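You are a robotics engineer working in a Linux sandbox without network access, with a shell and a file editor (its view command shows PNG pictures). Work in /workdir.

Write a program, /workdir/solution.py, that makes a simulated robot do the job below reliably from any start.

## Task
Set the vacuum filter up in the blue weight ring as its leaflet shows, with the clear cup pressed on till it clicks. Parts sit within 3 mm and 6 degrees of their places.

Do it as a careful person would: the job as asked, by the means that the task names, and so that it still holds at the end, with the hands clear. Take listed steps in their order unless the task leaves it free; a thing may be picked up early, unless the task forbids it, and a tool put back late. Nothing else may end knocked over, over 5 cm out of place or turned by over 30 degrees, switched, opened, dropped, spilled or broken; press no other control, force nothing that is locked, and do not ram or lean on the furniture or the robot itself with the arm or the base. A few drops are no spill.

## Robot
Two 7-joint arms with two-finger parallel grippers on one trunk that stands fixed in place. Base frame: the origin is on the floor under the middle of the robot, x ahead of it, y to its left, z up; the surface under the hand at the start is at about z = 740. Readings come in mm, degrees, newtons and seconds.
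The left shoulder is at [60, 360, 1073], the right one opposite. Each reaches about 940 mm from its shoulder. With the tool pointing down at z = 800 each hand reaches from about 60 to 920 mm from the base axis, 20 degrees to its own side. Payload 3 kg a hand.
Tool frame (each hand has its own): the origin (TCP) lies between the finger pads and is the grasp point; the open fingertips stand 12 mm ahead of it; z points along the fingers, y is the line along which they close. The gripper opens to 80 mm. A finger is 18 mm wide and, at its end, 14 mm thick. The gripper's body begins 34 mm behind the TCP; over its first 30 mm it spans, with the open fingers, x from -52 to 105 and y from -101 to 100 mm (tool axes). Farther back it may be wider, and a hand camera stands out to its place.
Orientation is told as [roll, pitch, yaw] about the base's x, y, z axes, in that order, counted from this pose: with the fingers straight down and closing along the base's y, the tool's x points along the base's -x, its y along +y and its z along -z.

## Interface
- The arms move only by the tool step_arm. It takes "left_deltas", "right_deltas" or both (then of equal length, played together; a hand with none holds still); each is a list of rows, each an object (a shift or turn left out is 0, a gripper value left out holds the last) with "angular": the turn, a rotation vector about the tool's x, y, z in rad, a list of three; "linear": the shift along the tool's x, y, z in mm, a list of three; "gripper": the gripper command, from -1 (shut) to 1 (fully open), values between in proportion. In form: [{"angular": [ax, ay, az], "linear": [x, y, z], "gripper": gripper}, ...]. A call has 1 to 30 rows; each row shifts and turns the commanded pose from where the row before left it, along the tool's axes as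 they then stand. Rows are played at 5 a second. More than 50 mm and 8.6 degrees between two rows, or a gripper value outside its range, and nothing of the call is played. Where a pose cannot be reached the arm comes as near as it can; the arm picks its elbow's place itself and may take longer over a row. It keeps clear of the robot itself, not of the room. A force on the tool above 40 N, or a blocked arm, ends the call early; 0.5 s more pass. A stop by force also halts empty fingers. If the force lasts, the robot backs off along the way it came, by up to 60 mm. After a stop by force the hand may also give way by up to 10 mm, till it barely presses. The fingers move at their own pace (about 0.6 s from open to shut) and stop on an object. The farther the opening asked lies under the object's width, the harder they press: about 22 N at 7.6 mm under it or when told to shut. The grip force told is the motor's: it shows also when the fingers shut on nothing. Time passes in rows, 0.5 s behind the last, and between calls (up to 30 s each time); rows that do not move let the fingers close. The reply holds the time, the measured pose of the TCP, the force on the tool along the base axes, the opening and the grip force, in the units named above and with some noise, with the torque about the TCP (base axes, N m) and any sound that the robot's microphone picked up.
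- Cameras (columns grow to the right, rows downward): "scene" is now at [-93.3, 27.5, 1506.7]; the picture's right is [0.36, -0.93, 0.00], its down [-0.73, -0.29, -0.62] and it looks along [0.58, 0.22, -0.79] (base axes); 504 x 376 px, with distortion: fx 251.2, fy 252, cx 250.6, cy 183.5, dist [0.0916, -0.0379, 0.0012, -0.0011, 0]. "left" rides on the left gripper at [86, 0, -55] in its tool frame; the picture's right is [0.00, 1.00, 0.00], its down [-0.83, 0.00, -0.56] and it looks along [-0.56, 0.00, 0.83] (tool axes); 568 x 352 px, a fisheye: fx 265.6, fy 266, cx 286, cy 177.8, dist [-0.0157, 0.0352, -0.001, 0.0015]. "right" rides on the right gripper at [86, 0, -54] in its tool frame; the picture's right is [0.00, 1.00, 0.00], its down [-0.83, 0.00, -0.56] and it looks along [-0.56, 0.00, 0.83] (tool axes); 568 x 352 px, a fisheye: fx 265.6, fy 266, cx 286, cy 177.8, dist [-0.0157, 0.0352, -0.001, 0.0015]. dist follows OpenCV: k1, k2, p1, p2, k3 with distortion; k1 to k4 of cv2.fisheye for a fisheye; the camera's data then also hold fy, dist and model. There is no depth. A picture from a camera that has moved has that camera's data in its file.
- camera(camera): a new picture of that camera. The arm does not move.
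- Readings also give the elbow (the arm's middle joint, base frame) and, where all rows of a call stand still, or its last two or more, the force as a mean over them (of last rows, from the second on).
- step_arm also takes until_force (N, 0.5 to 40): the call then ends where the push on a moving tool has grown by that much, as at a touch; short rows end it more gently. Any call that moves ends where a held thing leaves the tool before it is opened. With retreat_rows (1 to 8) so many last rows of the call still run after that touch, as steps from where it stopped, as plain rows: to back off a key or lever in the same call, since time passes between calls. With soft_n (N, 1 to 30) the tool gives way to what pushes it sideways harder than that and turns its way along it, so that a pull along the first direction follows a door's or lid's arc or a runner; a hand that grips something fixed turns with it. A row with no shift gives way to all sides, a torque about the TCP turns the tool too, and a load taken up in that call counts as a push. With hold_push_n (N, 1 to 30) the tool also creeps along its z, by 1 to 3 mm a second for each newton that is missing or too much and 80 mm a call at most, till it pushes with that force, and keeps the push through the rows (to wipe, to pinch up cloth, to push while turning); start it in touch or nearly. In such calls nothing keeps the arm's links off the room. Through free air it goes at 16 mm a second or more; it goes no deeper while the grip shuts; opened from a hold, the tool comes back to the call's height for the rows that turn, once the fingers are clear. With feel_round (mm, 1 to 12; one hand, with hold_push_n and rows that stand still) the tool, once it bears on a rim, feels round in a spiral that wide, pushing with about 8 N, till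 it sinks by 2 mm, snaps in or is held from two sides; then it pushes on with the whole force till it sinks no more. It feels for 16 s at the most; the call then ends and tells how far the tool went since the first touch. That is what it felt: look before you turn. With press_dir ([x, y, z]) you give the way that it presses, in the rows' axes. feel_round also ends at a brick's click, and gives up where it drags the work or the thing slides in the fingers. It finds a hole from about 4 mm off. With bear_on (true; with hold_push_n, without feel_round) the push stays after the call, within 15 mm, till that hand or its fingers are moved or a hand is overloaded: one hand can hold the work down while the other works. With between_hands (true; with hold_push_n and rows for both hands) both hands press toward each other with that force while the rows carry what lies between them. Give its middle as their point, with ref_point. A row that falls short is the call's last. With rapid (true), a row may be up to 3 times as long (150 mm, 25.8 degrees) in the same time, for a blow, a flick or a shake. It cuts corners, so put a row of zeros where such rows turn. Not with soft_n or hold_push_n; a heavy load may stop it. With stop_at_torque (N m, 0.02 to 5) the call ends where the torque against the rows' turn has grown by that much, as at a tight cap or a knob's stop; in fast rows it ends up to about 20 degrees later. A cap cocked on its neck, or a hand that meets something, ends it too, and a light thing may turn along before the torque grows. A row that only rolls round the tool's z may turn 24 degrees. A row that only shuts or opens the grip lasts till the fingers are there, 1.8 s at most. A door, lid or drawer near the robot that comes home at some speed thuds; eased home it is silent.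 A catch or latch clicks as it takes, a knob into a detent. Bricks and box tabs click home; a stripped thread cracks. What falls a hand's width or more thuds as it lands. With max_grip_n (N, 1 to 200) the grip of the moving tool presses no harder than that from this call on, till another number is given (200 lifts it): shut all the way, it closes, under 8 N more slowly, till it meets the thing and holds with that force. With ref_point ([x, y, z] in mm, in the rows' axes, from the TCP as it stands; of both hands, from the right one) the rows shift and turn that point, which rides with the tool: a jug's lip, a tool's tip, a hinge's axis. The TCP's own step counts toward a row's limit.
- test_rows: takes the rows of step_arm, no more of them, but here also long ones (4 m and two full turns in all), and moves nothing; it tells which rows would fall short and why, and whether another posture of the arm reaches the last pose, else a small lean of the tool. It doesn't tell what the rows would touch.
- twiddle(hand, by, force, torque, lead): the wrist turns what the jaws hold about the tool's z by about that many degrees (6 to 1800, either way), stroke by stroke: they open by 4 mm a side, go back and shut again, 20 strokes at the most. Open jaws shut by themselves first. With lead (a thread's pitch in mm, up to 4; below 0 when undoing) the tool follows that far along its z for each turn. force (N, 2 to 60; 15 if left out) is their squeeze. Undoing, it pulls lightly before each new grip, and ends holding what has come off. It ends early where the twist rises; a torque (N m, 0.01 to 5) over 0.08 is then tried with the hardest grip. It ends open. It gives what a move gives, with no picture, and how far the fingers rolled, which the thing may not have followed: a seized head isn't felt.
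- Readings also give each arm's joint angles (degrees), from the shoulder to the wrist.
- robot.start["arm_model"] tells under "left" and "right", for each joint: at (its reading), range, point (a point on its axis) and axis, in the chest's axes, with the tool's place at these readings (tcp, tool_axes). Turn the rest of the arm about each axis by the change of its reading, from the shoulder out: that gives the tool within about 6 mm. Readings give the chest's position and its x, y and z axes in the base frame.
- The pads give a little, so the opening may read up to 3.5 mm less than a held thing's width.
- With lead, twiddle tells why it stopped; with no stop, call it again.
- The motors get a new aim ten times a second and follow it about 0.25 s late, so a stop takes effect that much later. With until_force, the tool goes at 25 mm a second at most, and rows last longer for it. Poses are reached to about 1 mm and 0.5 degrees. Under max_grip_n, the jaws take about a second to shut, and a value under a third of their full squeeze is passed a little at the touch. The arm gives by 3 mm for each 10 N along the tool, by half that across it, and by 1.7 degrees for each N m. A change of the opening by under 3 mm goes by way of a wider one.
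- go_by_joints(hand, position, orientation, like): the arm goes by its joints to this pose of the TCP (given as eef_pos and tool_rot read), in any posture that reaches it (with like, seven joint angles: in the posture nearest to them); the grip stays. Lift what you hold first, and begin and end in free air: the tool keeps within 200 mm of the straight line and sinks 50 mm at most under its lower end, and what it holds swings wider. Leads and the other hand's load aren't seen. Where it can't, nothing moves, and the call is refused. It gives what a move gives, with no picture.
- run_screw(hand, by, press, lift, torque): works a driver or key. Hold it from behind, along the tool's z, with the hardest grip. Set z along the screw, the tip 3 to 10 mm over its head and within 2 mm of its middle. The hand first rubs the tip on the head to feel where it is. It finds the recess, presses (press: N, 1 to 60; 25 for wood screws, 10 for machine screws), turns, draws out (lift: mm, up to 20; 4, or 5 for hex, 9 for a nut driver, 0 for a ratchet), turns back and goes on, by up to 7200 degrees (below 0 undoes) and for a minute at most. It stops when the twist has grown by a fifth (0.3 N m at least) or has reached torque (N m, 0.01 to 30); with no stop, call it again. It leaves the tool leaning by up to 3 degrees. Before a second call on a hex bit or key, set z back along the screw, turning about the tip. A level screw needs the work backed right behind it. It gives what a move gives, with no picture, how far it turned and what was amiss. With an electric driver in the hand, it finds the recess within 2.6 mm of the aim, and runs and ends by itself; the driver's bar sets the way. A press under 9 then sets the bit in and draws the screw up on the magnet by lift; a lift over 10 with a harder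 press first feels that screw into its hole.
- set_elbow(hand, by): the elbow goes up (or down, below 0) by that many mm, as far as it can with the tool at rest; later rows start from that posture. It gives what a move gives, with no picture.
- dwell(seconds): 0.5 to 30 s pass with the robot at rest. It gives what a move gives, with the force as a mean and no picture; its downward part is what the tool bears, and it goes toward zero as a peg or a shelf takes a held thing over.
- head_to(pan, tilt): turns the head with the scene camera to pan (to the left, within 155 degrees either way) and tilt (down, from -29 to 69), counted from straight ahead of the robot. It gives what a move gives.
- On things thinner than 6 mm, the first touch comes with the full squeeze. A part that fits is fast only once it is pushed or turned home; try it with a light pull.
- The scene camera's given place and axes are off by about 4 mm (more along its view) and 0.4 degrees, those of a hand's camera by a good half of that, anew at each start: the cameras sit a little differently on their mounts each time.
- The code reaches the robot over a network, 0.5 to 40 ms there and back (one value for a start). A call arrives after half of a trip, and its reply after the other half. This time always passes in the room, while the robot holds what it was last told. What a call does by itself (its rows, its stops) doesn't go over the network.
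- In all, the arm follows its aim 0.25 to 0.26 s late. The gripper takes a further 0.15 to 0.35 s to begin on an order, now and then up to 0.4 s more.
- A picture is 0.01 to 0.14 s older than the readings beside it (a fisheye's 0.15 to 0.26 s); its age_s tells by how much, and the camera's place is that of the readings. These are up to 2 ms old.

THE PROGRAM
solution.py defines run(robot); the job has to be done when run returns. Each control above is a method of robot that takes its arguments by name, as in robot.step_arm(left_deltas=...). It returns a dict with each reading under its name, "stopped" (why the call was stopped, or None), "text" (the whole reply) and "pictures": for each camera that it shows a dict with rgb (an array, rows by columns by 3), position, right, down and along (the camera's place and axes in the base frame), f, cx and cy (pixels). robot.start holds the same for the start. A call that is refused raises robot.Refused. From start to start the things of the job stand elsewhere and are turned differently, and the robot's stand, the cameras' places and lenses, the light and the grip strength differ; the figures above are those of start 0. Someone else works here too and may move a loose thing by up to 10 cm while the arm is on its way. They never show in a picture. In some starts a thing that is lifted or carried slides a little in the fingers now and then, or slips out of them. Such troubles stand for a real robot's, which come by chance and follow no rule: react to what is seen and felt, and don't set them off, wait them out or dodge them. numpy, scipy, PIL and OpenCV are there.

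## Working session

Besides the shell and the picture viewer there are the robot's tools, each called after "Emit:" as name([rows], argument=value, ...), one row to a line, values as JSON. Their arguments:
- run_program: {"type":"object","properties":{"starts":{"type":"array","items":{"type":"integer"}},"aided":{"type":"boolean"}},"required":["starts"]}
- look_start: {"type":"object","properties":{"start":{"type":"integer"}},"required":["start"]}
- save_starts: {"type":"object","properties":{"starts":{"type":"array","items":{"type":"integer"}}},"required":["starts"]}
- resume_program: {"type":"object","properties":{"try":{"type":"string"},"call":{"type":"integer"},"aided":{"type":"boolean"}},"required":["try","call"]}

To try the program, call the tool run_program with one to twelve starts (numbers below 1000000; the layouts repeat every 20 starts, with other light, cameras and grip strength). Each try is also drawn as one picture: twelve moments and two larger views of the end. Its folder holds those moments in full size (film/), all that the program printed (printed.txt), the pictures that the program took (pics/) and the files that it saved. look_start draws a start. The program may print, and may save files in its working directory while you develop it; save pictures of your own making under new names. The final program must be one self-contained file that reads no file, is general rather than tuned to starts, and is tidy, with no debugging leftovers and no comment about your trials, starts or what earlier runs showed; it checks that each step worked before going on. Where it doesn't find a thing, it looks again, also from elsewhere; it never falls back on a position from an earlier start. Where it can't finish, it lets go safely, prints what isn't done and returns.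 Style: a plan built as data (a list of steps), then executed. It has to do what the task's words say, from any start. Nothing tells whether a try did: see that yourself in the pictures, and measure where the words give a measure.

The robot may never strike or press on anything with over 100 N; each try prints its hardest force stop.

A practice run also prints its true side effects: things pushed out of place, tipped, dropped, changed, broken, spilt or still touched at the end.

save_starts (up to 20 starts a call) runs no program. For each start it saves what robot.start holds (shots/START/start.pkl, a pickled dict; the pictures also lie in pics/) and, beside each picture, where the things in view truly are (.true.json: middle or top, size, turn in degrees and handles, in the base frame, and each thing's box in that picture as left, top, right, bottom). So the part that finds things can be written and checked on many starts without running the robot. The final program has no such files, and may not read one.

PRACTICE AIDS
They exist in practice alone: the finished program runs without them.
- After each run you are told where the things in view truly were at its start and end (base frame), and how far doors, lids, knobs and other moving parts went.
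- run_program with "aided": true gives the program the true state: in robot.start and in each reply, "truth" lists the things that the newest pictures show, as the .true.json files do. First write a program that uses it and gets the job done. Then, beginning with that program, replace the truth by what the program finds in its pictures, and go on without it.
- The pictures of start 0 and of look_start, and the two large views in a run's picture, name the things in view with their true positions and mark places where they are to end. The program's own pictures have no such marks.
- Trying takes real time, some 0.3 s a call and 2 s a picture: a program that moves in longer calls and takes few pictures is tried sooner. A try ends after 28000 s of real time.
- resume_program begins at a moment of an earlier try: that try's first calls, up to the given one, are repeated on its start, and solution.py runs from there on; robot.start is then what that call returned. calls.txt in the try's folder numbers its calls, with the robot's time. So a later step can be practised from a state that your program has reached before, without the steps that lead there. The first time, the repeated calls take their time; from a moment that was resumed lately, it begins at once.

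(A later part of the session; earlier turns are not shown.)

```bash
cd /workdir/dev && cat p2.py
```

```text
# --------------------------------------------------------------------------- fitting the outline

def blocked(part, pose, points, eye, both_ways=False):
    """Whether the part lies on the sight line in front of each point (or, both ways, also behind it)."""
    toward = unit(eye - points)
    reach = np.hypot(part.radius, part.height / 2)
    nearest = np.sum((part.middle(pose) - points) * toward, axis=1)
    steps = nearest[:, None] + np.arange(-reach, reach, 1.0)
    inside = part.distance(pose, points[:, None] + steps[..., None] * toward[:, None]) < -0.3
    return np.any(inside & (both_ways | (steps > 0)), axis=1)


def edge_points(part, pose, view, others):
    """The points of the part at which the view should show an edge, with their tangents (part's frame)."""
    eye = view.eye
    local = (eye - pose.foot) @ pose.frame
    spacing = max(1.5, np.linalg.norm(local) / 110)
    points, tangents, outer = [], [], []
    for number, (radius, height) in enumerate(part.profile + part.rims):
        angles = np.linspace(0, 2 * np.pi, int(2 * np.pi * radius / spacing) + 4, endpoint=False)
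        cos, sin = np.cos(angles), np.sin(angles)
        points += [np.column_stack([radius * cos, radius * sin, np.full(len(cos), height)])]
        tangents += [np.column_stack([-sin, cos, 0 * cos])]
        outer += [number < len(part.profile)] * len(cos)
    for (r0, h0), (r1, h1) in zip(part.profile, part.profile[1:]):
        graze = (r0 + (r1 - r0) * (local[2] - h0) / (h1 - h0 + 1e-9)) / (np.hypot(*local[:2]) + 1e-9)
        count = int(np.hypot(r1 - r0, h1 - h0) / spacing)
        for side in (-1, 1) if abs(graze) < 1 and count else ():
            angle = np.arctan2(local[1], local[0]) + side * np.arccos(graze)
            start, end = (np.array([r * np.cos(angle), r * np.sin(angle), h]) for r, h in ((r0, h0), (r1, h1)))
            points += [start + np.outer((np.arange(count) + 0.5) / count, end - start)]
            tangents += [np.tile(unit(end - start), (count, 1))]
            outer += [True] * count
    points, tangents, outer = np.vstack(points), np.vstack(tangents), np.array(outer)
    world = pose.place(points)
    keep = (view.lookup(view.clear, world) > 0) & (world[:, 2] > TABLE - 1)
    keep[outer] &= ~blocked(part, pose, world[outer], eye, both_ways=True)
    if 'glass' not in part.colour:
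        keep[~outer] &= ~blocked(part, pose, world[~outer], eye)
    for other, other_pose in others:
        keep &= ~blocked(other, other_pose, world, eye)
    return points[keep], tangents[keep]


def edge_pixels(pose, view, points, tangents):
    """Where edge points lie in the picture, and their normals there."""
    pixels = view.project(pose.place(points))
    return pixels, unit(view.project(pose.place(points + 0.1 * tangents)) - pixels)[:, ::-1] * [1, -1]


def edge_strength(view, pixels, normals, offsets):
    """How clearly an edge crosses each normal at each offset, in units of the picture's grain."""
    spots = pixels[:, None] + offsets[None, :, None] * normals[:, None]
    across, down = (view.sample(slope, spots) for slope in view.slopes)
    nx, ny = normals[:, 0, None, None], normals[:, 1, None, None]
    strength = np.linalg.norm(across * nx + down * ny, axis=-1) - np.linalg.norm(across * ny - down * nx, axis=-1)
    return np.maximum(strength, 0) * view.sample(view.clear, spots)


@dataclass
class Fit:
    pose: Pose
    support: float      # the share of the outline that lies on an edge of the pictures
    points: int


def align(part, views, pose_of, count, others=()):
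    """Lay the part's outline on the pictures' edges; pose_of turns `count` standard scores into a pose."""
    def measure(scores, offsets):
        strengths, gains = [np.zeros((0, len(offsets)))], [np.zeros((0, count))]
        for view in views:
            pose = pose_of(scores)
            points, tangents = edge_points(part, pose, view, others)
            if len(points) < 8:
                continue
            pixels, normals = edge_pixels(pose, view, points, tangents)
            strengths.append(edge_strength(view, pixels, normals, offsets))
            moved = [view.project(pose_of(scores + 0.01 * step).place(points)) for step in np.eye(count)]
            gains.append(100 * np.sum((np.array(moved) - pixels) * normals, axis=-1).T)
        return np.vstack(strengths), np.vstack(gains)

    scores, support = np.zeros(count), np.zeros(0)
    draws = np.random.default_rng(0).uniform(-2, 2, (1000 * min(count, 4), count))
    for spread, blur in ((1.0, 2.0), (0.35, 1.0), (0.12, 0.5)):
        offsets = np.arange(-40, 40.1, 0.5)
        strength, gain = measure(scores, offsets)
        if not len(gain):
            return Fit(pose_of(scores), 0.0, 0)
        merit = ndimage.gaussian_filter1d(np.log1p(strength / 3), blur, axis=1)
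        cells = np.clip(np.round(2 * spread * gain @ draws.T).astype(int) + 80, 0, 160)
        tried = scores + spread * draws
        scores = tried[np.argmax(np.take_along_axis(merit, cells, axis=1).mean(0) - 0.004 * np.sum(tried ** 2, axis=1))]
    for width in (2.5, 2.0, 1.5, 1.5):
        offsets = np.arange(-width, width + 0.01, 0.25)
        strength, gain = measure(scores, offsets)
        peak = strength.argmax(axis=1)
        crest = strength ** 2 * (abs(offsets - offsets[peak, None]) < 0.6)
        found = crest @ offsets / (crest.sum(axis=1) + 1e-9)
        clarity = ramp(strength.max(axis=1, initial=0), 1.5, 4) * (abs(offsets[peak]) < width)
        step = np.zeros(count)
        for _ in range(5):
            weight = clarity / (1 + ((found - gain @ step) / 0.6) ** 2)
            normal = gain.T @ (weight[:, None] * gain) + np.eye(count)
            step = np.linalg.solve(normal, gain.T @ (weight * found) - scores)
        scores = scores + step
        support = clarity * ramp(abs(found - gain @ step), 1.4, 0.7)
    return Fit(pose_of(scores), float(support.sum() / max(len(support), 30)), len(support))


def fit_pose(part, views, guess, shifts, turns=(), pivot=None, others=()):
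    """Refine a guess that may be off by about the given shifts, and turns about the pivot."""
    shifts, turns = np.reshape(shifts, (-1, 3)), np.reshape(turns, (-1, 3))
    pivot = guess.foot if pivot is None else pivot

    def pose_of(scores):
        rotation = turn(scores[len(shifts):] @ turns)
        return Pose(pivot + rotation @ (guess.foot - pivot) + scores[:len(shifts)] @ shifts, rotation @ guess.frame)

    return align(part, views, pose_of, len(shifts) + len(turns), others)


def sideways(amount):
    return amount * np.eye(3)[:2]


def calibrate(camera, views, guess):
    """Find how the camera sits on the tool from views of the ring at several turns and heights."""
    def pose_of(scores):
        camera.error = scores[2:] * [2, 2, 2, 0.2, 0.2, 0.2]
        return guess.shifted(scores[:2] @ sideways(3))

    return align(RING, views, pose_of, 8)


def resting(part, xy, frame):
    """The pose in which the part, so turned, touches the table with its middle over the spot."""
    pose = Pose(np.r_[xy, 0] - part.height / 2 * frame[:, 2], frame)
    return pose.shifted((TABLE - part.lowest(pose)) * UP)


def likeness_fields(part, view):
    """The blurred share of the part's colour; and its gradient with the edges' doubled directions."""
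    shown = cv2.GaussianBlur(view.shows(part.colour).astype(np.float32), (0, 0), 2.5)
    doubled = np.sum((view.slopes[0] + 1j * view.slopes[1]) ** 2, axis=-1)
    doubled = ndimage.gaussian_filter(doubled / (abs(doubled) + 12), 2.0)
    edges = np.dstack([*np.gradient(6 * shown)[::-1], doubled.real, doubled.imag]) * view.clear[..., None]
    return shown, edges.astype(np.float32)


def best_shift(part, views, fields, pose, shifts):
    """Slide the part's outline over the views; return the best score and the pose that has it."""
    score = np.zeros(len(shifts))
    core = np.array([pose.at(height) for _, height in part.probes])
    for view, (shown, edges) in zip(views, fields):
        points, tangents = edge_points(part, pose.shifted(shifts.mean(0)), view, ())
        if len(points) >= 20:
            some = np.linspace(0, len(points) - 1, 40).astype(int)
            nx, ny = edge_pixels(pose, view, points[some], tangents[some])[1].T
            e = view.sample(edges, view.project(shifts[:, None] + pose.place(points[some]))).transpose(2, 0, 1)
            score += np.mean(abs(e[0] * nx + e[1] * ny) + e[2] * (nx ** 2 - ny ** 2) + e[3] * 2 * nx * ny, axis=1)
            score += 0.5 * view.sample(shown, view.project(shifts[:, None] + core)).mean(axis=1)
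    return score.max(), pose.shifted(shifts[score.argmax()])


def refit(part, views, pose, others, spread=2.0):
    """Refine a pose: along the table if the part lies as it does on a table, else in every way."""
    settled = abs(part.lowest(pose) - TABLE) < 0.01 and min(abs(pose.tilt - tilt) for tilt in part.tilts) < 0.01
    if settled or pose.tilt < 0.01:
        return fit_pose(part, views, pose, sideways(spread), 2 * spread * UP, part.middle(pose), others)
    return fit_pose(part, views, pose, spread * np.eye(3), 2 * spread * pose.frame.T[:2], part.middle(pose), others)


def any_pose(part, views, spot, rises, others, possible):
    """The best possible fit near the spot, with the part lying in any way on the table or about one of the rises higher."""
    fields = [likeness_fields(part, view) for view in views]

    def best_guesses(tilts, heights, count):
        shifts = np.vstack([grid_points((-27, -27), (28, 28), 3, height).reshape(-1, 3) for height in heights])
        guesses = [best_shift(part, views, fields, resting(part, spot, leaning(tilt, heading)), shifts) for tilt in tilts
                   for heading in np.linspace(0, 360, max(1, round(24 * np.sin(np.radians(tilt)))), endpoint=False)]
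        return [pose for _, pose in sorted(guesses, key=lambda guess: -guess[0])[:count]]

    settled = [pose for tilt in part.tilts for pose in best_guesses([tilt], [0], 2)] + best_guesses([0], [part.rest], 1)
    fits = [(0.1, refit(part, views, pose, others, 3)) for pose in settled]
    fits += [(0.0, fit_pose(part, views, pose, 3 * np.eye(3), 6 * pose.frame.T[:2], part.middle(pose), others))
             for pose in best_guesses(range(0, 91 if part.flat else 181, 15), rises, 6)]
    fits = [(bonus + fit.support, fit) for bonus, fit in fits
            if fit.points >= 90 and part.lowest(fit.pose) > TABLE - 2 and possible(fit.pose)]
    return max(fits, key=lambda entry: entry[0], default=(0, None))[1]


def colour_share(part, views, pose):
    """How much of the part's colour the views show where it is thought to be."""
    points = part.hull(pose)
    points += 0.3 * (part.middle(pose) - points)
    shown = sum(view.lookup(view.shows(part.colour) * view.clear, points).sum() for view in views)
    return shown / (sum(view.lookup(view.clear, points).sum() for view in views) + 1)
```

```bash
cd /workdir/dev && cat p3.py p4.py
```

```text
# ------------------------------------------------------------------------------ what is in the way

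class Clutter:
    """The things on the table that are no parts of the filter, as a field of distances."""
    LOW, HIGH, STEP = np.array([100.0, -700.0]), np.array([1050.0, 700.0]), 5.0
    LOW_THINGS, STAND, PEG_RADIUS, LEAFLET_HEIGHT, LEAFLET_SLOPE = 88, 40, 12, 275, 1.8

    def __init__(self, views, places):
        cells = grid_points(self.LOW, self.HIGH, self.STEP, TABLE)
        spots = np.array([pose.foot for pose in places.values()])
        bare = [self._bare_table(view, spots) for view in views]
        self.front = spots[:, 0].min() - 40
        self.heights = self._carve(views, bare, cells, on_table=cells[..., 0] > self.front)
        for part, pose in places.items():
            reach, ground = (58, self.STAND) if part.rest else (part.radius + 20, 0)
            aside = np.linalg.norm(cells[..., :2] - pose.foot[:2], axis=-1)
            self.heights[aside < reach] = np.minimum(self.heights[aside < reach], ground)
            if part.rest > self.STAND:
                self.heights[aside < self.PEG_RADIUS] = part.rest + 1
        self._raise_leaflets(views, bare, cells)
        levels = np.arange(0, self.LEAFLET_HEIGHT + 60, self.STEP)
        free = levels >= self.heights[..., None]
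        self.distances = self.STEP * (ndimage.distance_transform_edt(free) + ~free - ndimage.distance_transform_edt(~free))

    @staticmethod
    def _bare_table(view, spots):
        """The smooth grey regions of the picture that lie around the given spots."""
        light = cv2.GaussianBlur(view.tones[2], (0, 0), 0.7)
        smooth = (view.shows('table') * view.clear > 0.5) & (np.hypot(*np.gradient(light)) < 0.022)
        regions, count = ndimage.label(ndimage.binary_opening(smooth, iterations=2))
        around = np.vstack([grid_points(spot[:2] - 80, spot[:2] + 80, 8, TABLE).reshape(-1, 3) for spot in spots])
        hits = np.bincount(view.lookup(regions, around), minlength=count + 1)
        hits[0] = 0
        return ndimage.binary_dilation((hits > 0.3 * hits.max())[regions], np.ones((3, 3))).astype(np.float32)

    def _carve(self, views, bare, cells, on_table):
        """Each cell stands as high as no view sees bare table through it."""
        heights, standing = np.zeros(cells.shape[:2]), on_table.copy()
        for height in range(4, self.LOW_THINGS, 8):
            seen = [view.lookup(mask, cells[standing] + height * UP) for view, mask in zip(views, bare)]
            standing[standing] = np.sum(seen, axis=0) == 0
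            heights[standing] = height + 4
        return heights * ndimage.binary_opening(heights > 0, np.ones((3, 3)))

    def _raise_leaflets(self, views, bare, cells):
        """Wide white things are leaflets, which lean back from their front edge."""
        white = seen = 0.0
        for view, mask in zip(views, bare):
            pixels = view.project(cells)
            white = white + view.sample((view.shows('paper') * view.clear * (1 - mask)).astype(np.float32), pixels)
            seen = seen + view.sample(view.clear, pixels)
        paper = ndimage.binary_closing((white > 0.5 * seen) & (self.heights > 0), np.ones((3, 15)))
        paper = ndimage.binary_dilation(ndimage.binary_opening(paper, np.ones((4, 30))), np.ones((3, 3)),
                                        iterations=10, mask=self.heights > 44)
        behind = np.maximum.accumulate(paper, axis=0)
        depth = ndimage.maximum_filter1d(np.cumsum(behind, axis=0), 7, axis=1) * self.STEP
        self.heights = np.where(behind, np.minimum(self.LEAFLET_SLOPE * depth, self.LEAFLET_HEIGHT), self.heights)

    def distance(self, points):
        cells = (points - [*self.LOW, TABLE]) / self.STEP
        return ndimage.map_coordinates(self.distances, np.moveaxis(cells, -1, 0), order=1, mode='nearest')


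# ------------------------------------------------------------------------------------- the arms

class Setback(Exception):
    """Something did not go as meant; the step may be tried again."""


STILL = {'linear': [0, 0, 0]}
FINGERS_DOWN = np.diag([-1.0, 1.0, -1.0])


def tool_axes(angles):
    return Rotation.from_euler('xyz', angles, degrees=True).as_matrix() @ FINGERS_DOWN


def tool_angles(axes):
    return Rotation.from_matrix(axes @ FINGERS_DOWN).as_euler('xyz', degrees=True)


def wrapped(angle):
    return (angle + 180) % 360 - 180


def alike(one, other):
    """Whether two poses (tcp, axes) of a tool are much the same."""
    return np.linalg.norm(one[0] - other[0]) < 25 and np.abs(one[1] - other[1]).max() < 0.3


class Link:
    """The robot's controls, with the latest readings and the number of clicks heard."""

    def __init__(self, robot):
        self.robot, self.readings, self.clicks = robot, dict(robot.start), 0

    def call(self, control, **arguments):
        try:
            reply = getattr(self.robot, control)(**arguments)
        except self.robot.Refused as refusal:
            raise Setback(f'{control} was refused: {refusal}') from refusal
        self.readings.update(reply)
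        self.clicks += bool(re.search('heard:.*(snap|click)', reply.get('text', '')))
        return reply


class Arm:
    """One arm with its gripper and camera."""
    UPPER_ARM, FOREARM, WRIST_BACK, WRIST_ASIDE, FINGERTIP = 327.0, 393.0, 207.0, 88.0, 12.0
    BODY = np.array([(x, y, z) for x in np.linspace(-52, 105, 12) for y in np.linspace(-101, 101, 15)
                     for z in (-34, -64, -94) if z == -34 or x in (-52, 105) or abs(y) == 101])
    FINGER = np.array([(x, y, z) for x in (-9, 0, 9) for y, z in ((0, 12), (14, 12), (18, -4), (30, -18), (45, -30))])

    def __init__(self, link, side):
        self.link, self.side, self.camera = link, side, Camera()
        outward = 1 if side == 'left' else -1
        self.shoulder = np.array([60.0, 360.0 * outward, 1073.0])
        self.rest = np.array([380.0, 500.0 * outward, 1080.0])
        self.first_posture = list(link.readings[side + '_joint angles'])

    @property
    def tcp(self):
        return np.array(self.link.readings[self.side + '_eef_pos'], float)

    @property
    def axes(self):
        return tool_axes(self.link.readings[self.side + '_tool_rot'])

    @property
    def gap(self):
        return self.link.readings[self.side + '_finger_gap']

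    def bearing(self, point):
        """The direction and the level distance of a point from the shoulder."""
        dx, dy = point[:2] - self.shoulder[:2]
        return np.degrees(np.arctan2(dy, dx)), np.hypot(dx, dy)

    def wrist(self, tcp, axes):
        """With the elbow up: the wrist's centre, the direction from it to the elbow, and the elbow's axis."""
        back = self.shoulder - tcp
        centre = tcp - self.WRIST_BACK * axes[:, 2] + self.WRIST_ASIDE * unit(back - back @ axes[:, 2] * axes[:, 2])
        home, span = unit(self.shoulder - centre), np.linalg.norm(self.shoulder - centre)
        across = unit(np.array([-home[1], home[0], 0]))
        cos = np.clip((self.FOREARM ** 2 + span ** 2 - self.UPPER_ARM ** 2) / (2 * self.FOREARM * span), -1, 1)
        return centre, cos * home + np.sqrt(1 - cos ** 2) * np.cross(home, across), across

    def effort(self, tcp, axes):
        """How stretched, folded or wound up the arm is in this pose and just above it; infinite if out of reach."""
        twist = abs(wrapped(np.degrees(np.arctan2(-axes[0, 1], axes[1, 1])) - self.bearing(tcp)[0]))
        other_arm = np.linalg.norm((np.array([self.shoulder, self.rest]) * [1, -1, 1] - tcp)[:, :2], axis=1).min()
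        if twist > 135 or axes[2, 2] > -0.3 or other_arm < 250:
            return np.inf
        centre, forearm, across = self.wrist(tcp, axes)
        spans = [np.linalg.norm(centre + rise * UP - self.shoulder) for rise in (0, 90)]
        bent_back = np.degrees(np.arcsin(np.cross(axes[:, 2], forearm) @ across)) + 12
        if max(spans) > 703 or min(spans) < 225 or bent_back > 28:
            return np.inf
        excess = (max(spans) - 600) / 60, (330 - min(spans)) / 40, (bent_back - 5) / 10, (320 - other_arm) / 30
        return np.sum(np.maximum(excess, 0) ** 2) + (twist / 100) ** 2

    def fingers(self, tcp, axes, gap):
        finger = self.FINGER + [0, gap / 2, 0]
        return tcp + np.vstack([finger, finger * [1, -1, 1]]) @ axes.T

    def shape(self, tcp, axes, gap):
        """The fingers, the gripper's body and the wrist, each as points with a radius around them."""
        centre, forearm, across = self.wrist(tcp, axes)
        joints = [tcp - 150 * axes[:, 2]] + [centre + along * forearm + aside * across
                                             for along in (0, 70, 140) for aside in (-70, 0, 70)]
        return (self.fingers(tcp, axes, gap), 0), (tcp + self.BODY @ axes.T, 0), (np.array(joints), 58)

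    def over_table(self, tcp, axes, gap):
        """Whether the hand stays clear of the table."""
        return self.fingers(tcp, axes, gap)[:, 2].min() > TABLE + 0.5 and tcp[2] + min(self.BODY @ axes[2]) > TABLE + 4

    def route(self, start, end, step, swing=7.5):
        """Poses (tcp, axes) from start to end, swinging round the shoulder so that the wrist never winds up."""
        ends = []
        for tcp, axes in (start, end):
            (heading, distance), (roll, pitch, yaw) = self.bearing(tcp), tool_angles(axes)
            ends.append(np.array([heading, distance, tcp[2], roll, pitch, wrapped(yaw - heading)]))
        change = ends[1] - ends[0]
        length = np.linalg.norm([np.radians(change[0]) * max(ends[0][1], ends[1][1]), change[1], change[2]])
        angle = abs(change[3]) + abs(change[4]) + abs(change[5] + change[0])
        return [(np.r_[self.shoulder[:2] + distance * leaning(0, heading)[:2, 0], z], tool_axes([roll, pitch, twist + heading]))
                for heading, distance, z, roll, pitch, twist in np.linspace(*ends, int(max(length / step, angle / swing)) + 2)]

    def rows(self, goals, step, swing=7.5):
        """The rows that lead through the goals, each a pose (tcp, axes)."""
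        poses = [(self.tcp, self.axes)]
        for goal in goals:
            poses += self.route(poses[-1], goal, step, swing)[1:]
        return [{'linear': ((end - start) @ frame).tolist(),
                 'angular': Rotation.from_matrix(frame.T @ end_frame).as_rotvec().tolist()}
                for (start, frame), (end, end_frame) in zip(poses, poses[1:])]

    def reaches(self, tcp, axes):
        """Whether the arm can go over to the pose, down to it, and away again."""
        height = max(self.tcp[2], tcp[2] + 70)
        above = np.r_[tcp[:2], height], axes
        rows = self.rows([(np.r_[self.tcp[:2], height], self.axes), above, (tcp, axes), above, (self.rest, FINGERS_DOWN)], 150, 30)
        return 'fall short' not in self.link.call('test_rows', **{self.side + '_deltas': rows[:30]})['text']

    def play(self, rows, **options):
        """Play rows; return whether they ended at the touch that was asked for."""
        for first in range(0, len(rows), 30):
            stopped = self.link.call('step_arm', **{self.side + '_deltas': rows[first:first + 30]}, **options)['stopped']
            if stopped and 'as was asked' in stopped:
                return True
            if stopped:
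                slipped = 'left the tool' in stopped
                raise Setback(f'the {self.side} hand has ' + ('lost what it held' if slipped else 'met something'))
        return False

    def move(self, tcp, axes=None, step=40, within=6.0):
        """Move through free air, and correct till the tool is that near."""
        axes = self.axes if axes is None else axes
        for _ in range(4):
            if np.linalg.norm(self.tcp - tcp) < within and np.abs(self.axes - axes).max() < 0.01 * within:
                return
            self.play(self.rows([(tcp, axes)], step) + [STILL, STILL])
        if np.linalg.norm(self.tcp - tcp) > 6 or np.abs(self.axes - axes).max() > 0.06:
            raise Setback(f'the {self.side} arm does not get to {np.round(tcp)}')

    def feel(self, tcp, axes, force, step=4):
        """Move slowly till the push has grown by the force; return whether it did."""
        return self.play(self.rows([(tcp, axes)], step), until_force=force)

    def descend(self, tcp, axes, within):
        """Come down close to things, stopping at any touch."""
        if self.tcp[2] - tcp[2] > 5 and self.feel(tcp, axes, 6, 5):
            raise Setback(f'the {self.side} hand has met something')
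        self.move(tcp, axes, 20, within)

    def open(self, gap):
        self.play([{'gripper': float(np.clip(gap / 40 - 1, -1, 1))}, STILL])

    def close(self):
        self.play([{'gripper': -1}, STILL, STILL])

    def look(self):
        self.link.call('dwell', seconds=0.6)
        picture = self.link.call('camera', camera=self.side)['pictures'][self.side]
        return View(self.camera, picture, self.tcp, self.axes, self.gap)


@dataclass
class Hold:
    """A part in a gripper, or a way to take it: its pose in the tool's frame and its width between the fingers."""
    arm: Arm
    part: Part
    width: float
    local: Pose

    @property
    def opening(self):
        return min(self.width + 22, 80)

    def pose(self, tcp=None, axes=None):
        """Where the part is, with the tool in that pose or where it stands."""
        tcp, axes = (self.arm.tcp, self.arm.axes) if tcp is None else (tcp, axes)
        return Pose(tcp + axes @ self.local.foot, axes @ self.local.frame)

    def tool(self, pose):
        """Where the tool is, with the part in that pose."""
        axes = pose.frame @ self.local.frame.T
        return pose.foot - axes @ self.local.foot, axes

    def set_pose(self, pose):
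        self.local = Pose((pose.foot - self.arm.tcp) @ self.arm.axes, self.arm.axes.T @ pose.frame)

    def is_firm(self):
        return abs(self.arm.gap - self.width) < 3
```

```bash
cd /workdir/dev && sed -n 1,330p p5.py
```

```text
# ------------------------------------------------------------------------------------ the bench

SURVEY = {'left': ((380, 320), (620, 320), (620, 40)), 'right': ((380, 40), (380, -240), (620, -240))}
SAFE_HEIGHT = 1070
WORK_AREA = np.array([200, -520]), np.array([880, 560])


class Bench:
    """What is known of the table, and how the arms get about over it."""

    def __init__(self, robot):
        self.link = Link(robot)
        self.arms = [Arm(self.link, side) for side in ('left', 'right')]
        self.places = {}        # part: its pose as last known, unless it is in a hand
        self.astray = set()     # the parts that may no longer be there
        self.stack = [RING]     # the parts that are in place, from the bottom up
        self.hold = None
        self.clutter = None
        self.surveyed = False
        self.overviews = 0
        self.reached_for = []   # the tool poses in which a hand has gone for a part

    def holds(self, arm):
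        return self.hold is not None and self.hold.arm is arm

    def lose(self, part, pose):
        self.places[part] = pose
        self.astray.add(part)

    def seat(self, step):
        return self.places[step.onto].shifted(step.seat * UP)

    def top(self):
        return max(self.places[part].at(part.height)[2] for part in self.stack)

    def stacked(self):
        return [(part, self.places[part]) for part in self.stack]

    def others(self, part):
        """The parts that may hide this one."""
        known = list(self.places.items()) + ([(self.hold.part, self.hold.pose())] if self.hold else [])
        return [(other, pose) for other, pose in known if other is not part and 'glass' not in other.colour]

    def distance_to_parts(self, points, spare=()):
        """How far each point is from the parts, each taken as a row of columns."""
        nearest = np.full(len(points), 500.0)
        for part, pose in self.places.items():
            if part not in spare:
                radii, heights = np.array(part.profile if pose.tilt > 20 else [(part.radius, part.height)]).T
                centres = pose.at(heights[:, None])
                aside = np.linalg.norm(points[:, None, :2] - centres[:, :2], axis=-1) - radii - part.spout
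                above = points[:, None, 2] - centres[:, 2] - radii * np.hypot(*pose.axis[:2])
                outside = np.hypot(np.maximum(aside, 0), np.maximum(above, 0))
                nearest = np.minimum(nearest, np.min(outside + np.minimum(np.maximum(aside, above), 0), axis=1))
        return nearest

    def distance(self, points, spare=()):
        return np.minimum(self.clutter.distance(points), self.distance_to_parts(points, spare))

    def strain(self, arm, tcp, axes, gap, close=()):
        """How bad a pose of the hand is; close lists parts, with their poses, that the fingers are to work at."""
        effort = arm.effort(tcp, axes)
        if effort == np.inf or not arm.over_table(tcp, axes, gap):
            return np.inf
        for (points, radius), wanted, least in zip(arm.shape(tcp, axes, gap), (12, 22, 30), (0, 3, 3)):
            room = self.distance_to_parts(points, [part for part, _ in close]).min() - radius
            near = min([points[:, 2].min() - TABLE - radius] + [part.distance(pose, points).min() for part, pose in close])
            if room < 1 or near < least:
                return np.inf
            room = min(room, self.clutter.distance(points).min() - radius)
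            effort += (max(0, wanted - room) / 6) ** 2 + 20 * (room < 2) + (least > 0) * (max(0, 14 - near) / 4) ** 2
        return effort

    def travel(self, arm, tcp, axes):
        """Go up, across and down, no higher than the hand and what it holds need."""
        def clear(point, frame):
            bodies = list(arm.shape(point, frame, arm.gap))
            if self.holds(arm):
                bodies.append((self.hold.part.hull(self.hold.pose(point, frame)), 0))
            return all(min(self.distance(points).min(), points[:, 2].min() - TABLE) - radius > 18
                       for points, radius in bodies)

        height = max(arm.tcp[2], tcp[2])
        while self.clutter and height < SAFE_HEIGHT and not all(clear(*pose) for pose in arm.route(
                (np.r_[arm.tcp[:2], height], arm.axes), (np.r_[tcp[:2], height], axes), 15)):
            height += 8
        step = 30 if self.holds(arm) else 42
        arm.move(np.r_[arm.tcp[:2], height], step=step)
        arm.move(np.r_[tcp[:2], height], axes, step)
        arm.move(tcp, axes, step)

    def withdraw(self, arm):
        """Take the arm aside, by its joints if it has got into a corner."""
        if np.linalg.norm(arm.tcp - arm.rest) < 20:
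            return
        if abs(self.link.readings[arm.side + '_joint angles'][4]) < 120 and arm.reaches(arm.rest, FINGERS_DOWN):
            self.travel(arm, arm.rest, FINGERS_DOWN)
        else:
            arm.play(arm.rows([(np.r_[arm.tcp[:2], SAFE_HEIGHT + 30], arm.axes)], 40))
            self.link.call('go_by_joints', hand=arm.side, position=arm.rest.tolist(), orientation=[0, 0, 0],
                           like=arm.first_posture)

    def make_way(self, arm):
        for other in self.arms:
            if other is not arm:
                self.withdraw(other)

    def best_reachable(self, options):
        """Of options (cost, arm, tcp, axes, ...), the cheapest that its arm can get to, or None."""
        missed = []
        for option in sorted((option for option in options if option[0] < np.inf), key=lambda option: option[0]):
            arm, tcp, axes = option[1:4]
            if len(missed) < 16 and not any(arm is other and alike((tcp, axes), pose) for other, pose in missed):
                self.make_way(arm)
                if arm.reaches(tcp, axes):
                    return option
                note('unreach', None, None, arm.side, tcp, tool_angles(axes), self.link.readings['text'][:170])
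                missed.append((arm, (tcp, axes)))
        return None

    def free_spot(self):
        """The roomiest place on the table between the arms."""
        spots = grid_points((400, -220), (720, 260), 15, TABLE + 10).reshape(-1, 3)
        spots = spots[spots[:, 0] > self.clutter.front + 60]
        room = np.minimum(self.distance(spots), 110) + 0.4 * np.minimum(self.distance(spots + 60 * UP), 150)
        return spots[np.argmax(room - 0.1 * np.linalg.norm(spots[:, :2] - [500, 0], axis=1)), :2]


# --------------------------------------------------------------------------------------- looking

def overview(bench):
    """Pictures of the whole work area, each time from somewhere else."""
    views, aside = [], (0, 1, -1)[bench.overviews % 3]
    bench.overviews += 1
    for arm in bench.arms:
        if not bench.holds(arm):
            bench.make_way(arm)
            for x, y in SURVEY[arm.side]:
                bench.travel(arm, np.array([x, y + 60 * aside, SAFE_HEIGHT]), tool_axes([0, 8, 15 * aside]))
                views.append(arm.look())
    return views


def look_at(bench, point, height, count):
    """Pictures of a point from several sides, taken from about that height over it."""
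    views = []
    for _ in range(count):
        options = []
        for arm, twist, rise, back in product(bench.arms, range(-120, 121, 30), (0, 40, 80, 130), (40, 110)):
            if not bench.holds(arm):
                axes = tool_axes([0, 0, arm.bearing(point)[0] + twist])
                tcp = point + back * axes[:, 0] + (height + rise) * UP
                again = sum(12 * max(0, view.axes[:, 0] @ axes[:, 0]) ** 2 for view in views)
                cost = rise / 20 + back / 35 + again + 3 * (np.linalg.norm(arm.tcp - arm.rest) < 20)
                options.append((cost + bench.strain(arm, tcp, axes, 80), arm, tcp, axes))
        option = bench.best_reachable([option for option in options if option[0] < 50])
        if option:
            _, arm, tcp, axes = option
            bench.travel(arm, tcp, axes)
            views.append(arm.look())
    return views


def find_standing(part, views):
    """The best fit of the part anywhere in the work area, standing as it is laid out."""
    z = TABLE + part.rest
    found = [(score, fit_pose(part, views, upright(xy, z), sideways(4)))
             for score, xy in likely_places(part, views, z, *WORK_AREA)[:3]]
    if not found:
        raise Setback(f'the {part.name} is not to be seen')
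    return max(found, key=lambda entry: entry[0] + entry[1].support)[1]


def calibrate_at_ring(bench, arm):
    """Find how the camera sits on this hand."""
    bench.make_way(arm)
    ring = bench.places[RING]
    heading, distance = arm.bearing(ring.foot)
    spot = ring.foot[:2] - max(0, distance - 690) * unit(ring.foot[:2] - arm.shoulder[:2])
    views = []
    for twist, height in ((-45, 260), (-45, 145), (45, 145), (45, 260)):
        bench.travel(arm, np.r_[spot, TABLE + height], tool_axes([0, 0, heading + twist]))
        views.append(arm.look())
    fit = calibrate(arm.camera, views, ring)
    note('cal', RING, fit, arm.camera.error)
    if fit.support < 0.7:
        arm.camera.error = np.zeros(6)
        raise Setback('the weight ring is not where it was seen')
    bench.places[RING] = fit.pose


def survey(bench):
    """Find all parts and the clutter, and calibrate the hand cameras."""
    for arm in bench.arms:
        arm.move(np.r_[arm.tcp[:2], max(arm.tcp[2], SAFE_HEIGHT)])
        arm.open(80)
    views = overview(bench)
    bench.places = {part: find_standing(part, views).pose for part in [RING] + [step.part for step in PLAN]}
    bench.clutter = Clutter(views, bench.places)
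    for arm in bench.arms[::-1]:
        calibrate_at_ring(bench, arm)
    for step in PLAN:
        bench.places[step.part] = fit_pose(step.part, views, bench.places[step.part], sideways(2)).pose
    bench.surveyed = True


def suspects(bench, part, views, low, high):
    """Spots in the box where the part may stand or lie, best first."""
    size = min(part.radius, 0.45 * part.height + 8)
    lying = replace(part, probes=((0.8 * size, size),))
    found = [(score - 0.4 * (bench.clutter.distance(np.r_[xy, z + 10][None])[0] <= 0), xy)
             for shape, z in {(part, TABLE), (part, TABLE + part.rest), (lying, TABLE)}
             for score, xy in likely_places(shape, views, z, low, high)[:8]]
    taken = [(pose.foot[:2], other.radius + 12) for other, pose in bench.places.items()
             if other.colour == part.colour and other not in bench.astray]
    spots = []
    for _, xy in sorted(found, key=lambda entry: -entry[0]):
        if all(np.linalg.norm(xy - spot) > reach for spot, reach in taken):
            spots.append(xy)
            taken.append((xy, 25))
    return spots


def identify(bench, part, spot, rises):
    """Look closely whether the part is at the spot, in whatever pose; if so, note its place."""
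    def possible(pose):
        points = part.hull(pose)
        upper = points[points[:, 2] >= part.middle(pose)[2]]
        free = all(other.distance(known, upper).min() > -3 for other, known in bench.places.items()
                   if other not in bench.astray and other is not part)
        grounded = min(abs(part.lowest(pose) - TABLE - rest) for rest in (0, part.rest)) < 2
        return free and (grounded or bench.distance(points, [part]).min() < 12)

    views = look_at(bench, np.r_[spot, TABLE + rises[0]], max(part.height + 50, 125), 3)
    fit = any_pose(part, views, spot, rises, bench.others(part), possible) if views else None
    if fit is None:
        return False
    share = colour_share(part, views, fit.pose)
    note('identify', part, fit, 'at', spot, 'share %.2f' % share)
    if fit.support < part.sure + 0.1 * ('glass' not in part.colour) or share < 0.2:
        return False
    bench.places[part] = upright(fit.pose.foot, fit.pose.foot[2]) if fit.pose.tilt < 2.5 else fit.pose
    bench.astray.remove(part)
    return True


def find(bench, step):
    """Look for a part that has gone astray: on the stack, around where it was last, then all over the table."""
    part = step.part
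    near = part.middle(bench.places[part])[:2]
    if step.onto in bench.stack and np.linalg.norm(near - bench.seat(step).foot[:2]) < 50:
        seat = bench.seat(step).foot
        if identify(bench, part, seat[:2], np.arange(seat[2], bench.top() + 8, 6) - TABLE):
            return
    tried = []
    for everywhere in (False, True):
        views = overview(bench) if everywhere else look_at(bench, np.r_[near, TABLE], 270, 3)
        spots = suspects(bench, part, views, *(WORK_AREA if everywhere else (near - 200, near + 200)))
        spots = [spot for spot in spots if all(np.linalg.norm(spot - old) > 20 for old in tried)]
        for spot in spots[:4 if everywhere else 2]:
            tried.append(spot)
            if identify(bench, part, spot, range(0, 57, 7)):
                return
    raise Setback(f'the {part.name} is not to be found')


def is_seated(bench, step, pose):
    part = step.part
    return np.linalg.norm(part.middle(pose) - part.middle(bench.seat(step))) < 2.6 and pose.tilt < 5.5


def check_seated(bench, step, views):
    """Whether the views show the part in its place; if so, note exactly where."""
    part, seat, others = step.part, bench.seat(step), bench.others(step.part)
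    fit = fit_pose(part, views, seat, 1.5 * np.eye(3), sideways(2.5), part.middle(seat), others)
    note('placed', part, fit, 'off', part.middle(fit.pose) - part.middle(seat))
    if fit.support < part.sure or not is_seated(bench, step, fit.pose):
        return False
    bench.places[part] = fit_pose(part, views, seat, sideways(1.5), others=others).pose
    return True


def check_stack(bench):
    """Find the ring again, and count parts that are no longer in place on it as astray."""
    ring = bench.places[RING]
    views = look_at(bench, ring.foot, bench.top() - TABLE + 70, 2)
    fit = fit_pose(RING, views, ring, sideways(3), others=bench.others(RING))
    if fit.support < RING.sure:
        fit = find_standing(RING, overview(bench))
    note('ring', RING, fit)
    if fit.support < RING.sure:
        raise Setback('the weight ring is not to be found')
    shift = fit.pose.foot - ring.foot
    if np.linalg.norm(shift) > 1.5:
        for part in bench.stack:
            bench.places[part] = bench.places[part].shifted(shift)
    if np.linalg.norm(shift) > 10:
        views = look_at(bench, fit.pose.foot, bench.top() - TABLE + 70, 2)
    for step in reversed(PLAN[:len(bench.stack) - 1]):
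        if not step.covered:
            if check_seated(bench, step, views):
                break
            while step.part in bench.stack:
                bench.astray.add(bench.stack.pop())


# -------------------------------------------------------------------------------------- handling

def ways_to_hold(arm, part, band, lean):
    """Holds by that band with the tool leaning so much from the part's axis, the deepest first."""
    height, width = band
    axes = tool_axes([0, lean, 0])
    for ahead in (3.5, 6, 8.5, 10.8):
        tcp = height * UP - ahead * axes[:, 2]
        if part.flat:
            tcp += 4 * np.sign(lean) * axes[:, 0]
            tcp[2] += height + ahead - arm.FINGERTIP - arm.fingers(tcp, axes, width)[:, 2].min()
        if part.distance(upright((0, 0), 0), arm.fingers(tcp, axes, width + 4)).min() > 1.2:
            yield ahead, Hold(arm, part, width, Pose(-tcp @ axes, axes.T))


def ways_to_seat(bench, step, hold, spacing=10):
    """Options (cost, arm, tcp, axes) with which the held part stands in its place."""
    if hold.width != step.part.grips[0][1]:
        return []
    tools = [hold.tool(bench.seat(step).spun(spin)) for spin in range(0, 360, spacing)]
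    close = bench.stacked() + [(step.part, bench.seat(step))]
    return [(bench.strain(hold.arm, *tool, hold.opening, close), hold.arm, *tool) for tool in tools]
```

```bash
cd /workdir/dev && sed -n 331,700p p5.py
```

```text
def ways_to_take(bench, hold, pose):
    """Options (cost, tcp, axes, pose) with which the hand gets that hold, the fingers closing level."""
    part, options = hold.part, []
    on_stack = np.linalg.norm((part.middle(pose) - bench.places[RING].foot)[:2]) < FLASK.radius
    close = bench.stacked() if on_stack else []
    for spun in (pose.spun(spin) for spin in range(0, 360, 10)):
        if abs(spun.frame[2, 1]) < 0.12:
            tool = hold.tool(spun)
            cost = bench.strain(hold.arm, *tool, hold.opening, close + [(part, spun)])
            options.append((cost + 10 * sum(alike(tool, old) for old in bench.reached_for), *tool, spun))
    return [option for option in options if option[0] < 130]


def least_tilted(hold, spot):
    """The most upright pose in which the hand can let go of the part on the table."""
    poses = []
    for pitch, drop in product(range(-70, 71, 10), (0, 8)):
        pose = resting(hold.part, spot, tool_axes([0, pitch, 0]) @ hold.local.frame).shifted(drop * UP)
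        if hold.arm.over_table(*hold.tool(pose.shifted(-4 * UP * (not hold.part.flat))), hold.opening):
            poses.append((pose.tilt + drop, pose))
    return min(poses, key=lambda entry: entry[0], default=(0, None))[1]


def direct_holds(bench, step, pose):
    """Options (cost, arm, tcp, axes, hold, pose) with which the part can go straight to its place."""
    part, options = step.part, []
    most = 20 if part.flat else 60
    for lean, arm in product(sorted(range(-most, most + 1, 10), key=abs), bench.arms):
        penalty = (6 * lean / most) ** 2 / (1 + pose.tilt / 10)
        for ahead, hold in ways_to_hold(arm, part, part.grips[0], lean):
            if penalty + ahead < min((option[0] for option in options), default=np.inf) + 2:
                takes = ways_to_take(bench, hold, pose)
                after = min(option[0] for option in ways_to_seat(bench, step, hold, 30)) if takes else np.inf
                options += [(cost + ahead + penalty + after, arm, tcp, axes, hold, spun)
                            for cost, tcp, axes, spun in takes if after < 60]
    return options


def righting_holds(bench, step, pose):
    """Options (cost, arm, tcp, axes, hold, pose) with which the part can be put down as upright as may be."""
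    part, options = step.part, []
    for lean, arm, band in product([0] if part.flat else range(-180, 180, 10), bench.arms, part.grips):
        for ahead, hold in ways_to_hold(arm, part, band, lean):
            takes = ways_to_take(bench, hold, pose)
            down = least_tilted(hold, pose.foot[:2]) if takes else None
            if down:
                options += [(cost + ahead + down.tilt, arm, tcp, axes, hold, spun) for cost, tcp, axes, spun in takes]
    return options


def choose_hold(bench, step):
    """The best hold on the part, and the part's pose as that hold counts it."""
    part, pose = step.part, bench.places[step.part]
    if part.flat and pose.tilt > 90:
        pose = Pose(pose.at(part.height), pose.frame @ FINGERS_DOWN)
    pose = Pose(pose.foot, leaning(pose.tilt, np.degrees(np.arctan2(pose.axis[1], pose.axis[0]))))
    for holds in (direct_holds, righting_holds):
        option = bench.best_reachable(holds(bench, step, pose))
        if option:
            note('grasp', part, None, holds.__name__, option[1].side, 'cost %.1f' % option[0], tool_angles(option[3]).round(), 'lean %.0f' % angle_between(option[4].local.axis, -UP), option[4].width)
            return option[4:]
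    raise Setback(f'no hand gets at the {part.name}')


def take(bench, step):
    """Come down over the part, measure it twice on the way, grip it and lift it."""
    part = step.part
    hold, pose = choose_hold(bench, step)
    arm, views = hold.arm, []
    tcp, axes = hold.tool(pose)
    bench.reached_for.append((tcp, axes))
    bench.astray.add(part)
    clear = part.hull(pose)[:, 2].max() + 8 - arm.fingers(tcp, axes, 0)[:, 2].min()
    bench.travel(arm, tcp + (clear + 45) * UP, axes)
    for rise in (clear + 45, clear):
        arm.descend(hold.tool(pose)[0] + rise * UP, axes, within=2)
        views.append(arm.look())
        fit = refit(part, views[-1:], pose, bench.others(part))
        note('look', part, fit)
        if fit.points > 40 and fit.support < part.sure:
            raise Setback(f'the {part.name} is no longer where it was')
        fit = refit(part, views, pose, bench.others(part))
        pose = Pose(fit.pose.foot, pose.frame if pose.tilt < 0.01 else fit.pose.frame)
    tcp, axes = hold.tool(pose)
    arm.open(hold.opening)
    arm.move(tcp + clear * UP, axes, 20, within=0.8)
    arm.descend(tcp, axes, within=0.6)
    arm.close()
    if not hold.is_firm():
        note('gap', part, None, arm.gap)
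        raise Setback(f'the fingers did not get hold of the {part.name}')
    hold.set_pose(pose)
    hold.local.foot[1] = 0
    bench.hold = hold
    bench.astray.remove(part)
    del bench.places[part]
    arm.move(arm.tcp + (20 + part.stem) * UP, axes, 12)


def measure_hold(bench, view, trust):
    """See how the part sits in the fingers: it may have slid down, shifted or turned.

    With trust, a slide is preferred unless the picture clearly shows more.
    """
    hold = bench.hold
    if not hold.is_firm():
        raise Setback(f'the {hold.part.name} has slipped')
    pose, others, (x, y, z) = hold.pose(), bench.others(hold.part), hold.arm.axes.T
    slid = fit_pose(hold.part, [view], pose.shifted(-3 * UP), [3.5 * UP], others=others)
    free = fit_pose(hold.part, [view], slid.pose, [2 * x, 0.7 * y, 2 * z], [4 * y, 1.5 * x], hold.arm.tcp, others)
    moved = np.linalg.norm((free.pose.foot - slid.pose.foot)[:2]) > 2 or angle_between(free.pose.axis, pose.axis) > 3.5
    fit = free if not trust or (moved and free.support > slid.support + 0.1) else slid
    note('slid', hold.part, slid, 'by', slid.pose.foot - pose.foot, hold=pose)
    note('free', hold.part, free, 'by', free.pose.foot - slid.pose.foot, 'USED' * (fit is free))
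    if fit.support > hold.part.sure:
        hold.set_pose(fit.pose)


def let_go(bench):
    """Open the hand and lift it clear; the part counts as astray till it has been seen."""
    hold, bench.hold = bench.hold, None
    bench.lose(hold.part, hold.pose())
    hold.arm.open(hold.opening)
    hold.arm.move(hold.arm.tcp + 55 * UP, step=15)


def set_aside(bench):
    """Put the held part down on a free spot, as upright as the hand allows."""
    hold, spot = bench.hold, bench.free_spot()
    pose = least_tilted(hold, spot) or resting(hold.part, spot, hold.pose().frame)
    gap = (hold.part.lowest(pose) - TABLE) * UP
    tools = [hold.tool(resting(hold.part, spot, leaning(0, heading) @ pose.frame).shifted(gap))
             for heading in range(0, 360, 15)]
    option = bench.best_reachable([(bench.strain(hold.arm, *tool, hold.opening), hold.arm, *tool) for tool in tools])
    tcp, axes = option[2:] if option else hold.tool(resting(hold.part, spot, hold.pose().frame))
    note('aside', hold.part, None, spot, 'tilt %.0f' % pose.tilt, tool_angles(axes).round(), option and option[0])
    bench.travel(hold.arm, tcp + 25 * UP, axes)
    hold.arm.feel(tcp - 2 * UP, axes, 3)
    let_go(bench)


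def seating_pose(bench, step, axes):
    """The tool's pose, near those axes, with the held part upright in its place.

    The fingers do not fit into the base, so a plate is let go with the fingertips on the base's rim.
    """
    hold, seat = bench.hold, bench.seat(step).foot
    axis = axes @ hold.local.axis
    axes = turn(angle_between(axis, UP) * unit(np.cross(axis, UP))) @ axes
    toward_ring = np.clip(bench.places[RING].foot - seat, -0.5, 0.5) * [1, 1, 0]
    tcp = seat + toward_ring - axes @ hold.local.foot
    if step.part.flat:
        tcp[2] += max(0, bench.places[BASE].at(BASE.height)[2] - hold.arm.fingers(tcp, axes, hold.width)[:, 2].min())
    return tcp, axes


def lower_into_place(bench, step, axes, trust):
    """Line the part up over its seat and feel it down; return whether it went all the way."""
    part, arm = step.part, bench.hold.arm
    entry = 0 if part.flat else bench.top() - bench.seat(step).foot[2]
    tcp, axes = seating_pose(bench, step, axes)
    bench.travel(arm, tcp + (entry + 22) * UP, axes)
    view = arm.look()
    measure_hold(bench, view, trust)
    fit = fit_pose(step.onto, [view], bench.places[step.onto], sideways(1.5), others=bench.others(step.onto))
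    note('target', step.onto, fit)
    if fit.points > 40:
        if fit.support < 0.75 * step.onto.sure:
            raise Setback(f'the {step.onto.name} is no longer where it was')
        bench.places[step.onto] = fit.pose
    tcp, axes = seating_pose(bench, step, axes)
    arm.move(tcp + (entry + 4) * UP, axes, 10, within=0.5)
    touched = entry > 12 and arm.feel(tcp + 5 * UP, axes, step.push, 4)
    if entry > 12 and not touched:
        arm.move(tcp + 5 * UP, axes, within=0.5)
    touched = touched or arm.feel(tcp - 6 * UP, axes, step.push, 3)
    if touched and step.clicks and not bench.link.clicks:
        arm.feel(arm.tcp - 8 * UP, axes, 15, 2)
    note('down', part, None, 'off', arm.tcp - tcp, touched, 'clicks', bench.link.clicks, 'force', bench.link.readings[arm.side + '_ft_force'])
    if step.clicks and bench.link.clicks:
        return True
    if touched and arm.tcp[2] - tcp[2] > 2.5 and not part.flat:
        measure_hold(bench, arm.look(), trust)
        tcp, axes = seating_pose(bench, step, axes)
    return touched and arm.tcp[2] - tcp[2] < 2.5


def accept(bench, step, views):
    """Check that the part sits right, from more sides if the views leave a doubt, and count it as done."""
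    if not ((views and check_seated(bench, step, views))
            or check_seated(bench, step, look_at(bench, bench.seat(step).foot, step.part.height + 70, 2))):
        raise Setback(f'the {step.part.name} does not sit right')
    bench.astray.discard(step.part)
    bench.stack.append(step.part)


def set_in_place(bench, step):
    """Bring the held part to its seat, let go and check; if the hold does not allow that, put it down for a new one."""
    arm = bench.hold.arm
    option = bench.best_reachable([(cost + (angle_between(axes[:, 1], arm.axes[:, 1]) / 100) ** 2, arm, tcp, axes)
                                   for cost, arm, tcp, axes in ways_to_seat(bench, step, bench.hold) if cost < 80])
    if option is None:
        set_aside(bench)
        return
    bench.link.clicks = 0
    for attempt in range(3):
        if lower_into_place(bench, step, option[3], trust=attempt == 0):
            let_go(bench)
            accept(bench, step, [arm.look()])
            return
        arm.move(arm.tcp + 20 * UP, step=10)
    set_aside(bench)
    raise Setback(f'the {step.part.name} does not go into its place')


def centre_plate(bench, step):
    """Sweep a plate that rests on the base's rim into the recess, closing the fingers just over the rim, both ways."""
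    plate, rim = step.part, bench.places[BASE].at(BASE.height)
    off, tcp = plate.middle(bench.places[plate]) - rim, rim + (Arm.FINGERTIP + 2) * UP
    close = [(BASE, bench.places[BASE]), (plate, bench.seat(step))]
    bench.astray.add(plate)
    for quarter in (90, 0):
        frames = [tool_axes([0, 0, np.degrees(np.arctan2(off[1], off[0])) + quarter + half]) for half in (0, 180)]
        option = bench.best_reachable([(bench.strain(arm, tcp, axes, 80, close), arm, tcp, axes)
                                       for arm in bench.arms for axes in frames])
        note('centre', plate, None, off, option and option[0])
        if option:
            _, arm, _, axes = option
            bench.travel(arm, tcp + 25 * UP, axes)
            arm.open(80)
            arm.descend(tcp, axes, within=0.5)
            arm.play([{'gripper': gap / 40 - 1} for gap in np.linspace(75, 2 * plate.radius + 0.5, 8)] + [STILL] * 2)
            arm.open(80)
            arm.move(tcp + 45 * UP, axes, 15)
    accept(bench, step, [])


def regroup(bench):
    """After a setback: note what has slipped, lift the hands clear and see what still stands."""
    if bench.hold and not bench.hold.is_firm():
        part, pose = bench.hold.part, bench.hold.pose()
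        bench.lose(part, resting(part, part.middle(pose)[:2], pose.frame))
        bench.hold = None
    for arm in bench.arms:
        if arm.tcp[2] < SAFE_HEIGHT - 20:
            if not bench.holds(arm):
                arm.open(arm.gap + 16)
            arm.play(arm.rows([(arm.tcp + 60 * UP, arm.axes)], 15))
        if not bench.holds(arm):
            arm.open(80)
    if bench.surveyed:
        check_stack(bench)


# -------------------------------------------------------------------------------------- the plan

@dataclass(frozen=True)
class Step:
    part: Part
    onto: Part
    seat: float             # height of the part's foot over the foot of the part that it goes onto
    push: float             # force with which it is set down
    clicks: bool = False
    covered: bool = False   # hidden by the next part, and safe as long as the one under it is


PLAN = (
    Step(FLASK, onto=RING, seat=8, push=5),
    Step(BUNG, onto=FLASK, seat=90, push=6),
    Step(BASE, onto=BUNG, seat=-7, push=6),
    Step(SIEVE, onto=BASE, seat=53, push=3, covered=True),
    Step(DISC, onto=BASE, seat=57, push=3),
    Step(CUP, onto=BASE, seat=51, push=12, clicks=True),
    Step(LID, onto=CUP, seat=61, push=4),
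)
SPARE_ROUNDS = 24
REPEATS = 3


def advance(bench):
    """Do what the first open step of the plan needs next."""
    step = PLAN[len(bench.stack) - 1]
    part = step.part
    if bench.hold and bench.hold.part is not part:
        set_aside(bench)
    for lost in [step for step in PLAN if step.part in bench.astray]:
        find(bench, lost)
    if not bench.hold:
        pose, seat = bench.places[part], bench.seat(step)
        if is_seated(bench, step, pose) and (bench.link.clicks or not step.clicks):
            bench.places[part] = upright(pose.foot, seat.foot[2])
            bench.stack.append(part)
            return
        if part.flat and np.linalg.norm(part.middle(pose) - seat.foot) < part.radius:
            centre_plate(bench, step)
            return
        take(bench, step)
    set_in_place(bench, step)


def run(robot):
    bench, setbacks = Bench(robot), []
    for _ in range(len(PLAN) + SPARE_ROUNDS):
        try:
            if setbacks:
                regroup(bench)
            if not bench.surveyed:
                survey(bench)
            advance(bench)
            setbacks = []
        except Setback as setback:
            print('Setback:', setback)
            note('setback', None, None, setback)
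            setbacks.append(str(setback))
        if len(bench.stack) > len(PLAN) or any(setbacks.count(text) >= REPEATS for text in setbacks):
            break
    for arm in bench.arms:
        try:
            if bench.holds(arm):
                set_aside(bench)
            bench.withdraw(arm)
        except Setback as setback:
            print('Setback:', setback)
    undone = [step.part.name for step in PLAN if step.part not in bench.stack]
    print('Not in place: ' + ', '.join(undone) if undone else 'The vacuum filter is set up.')
```

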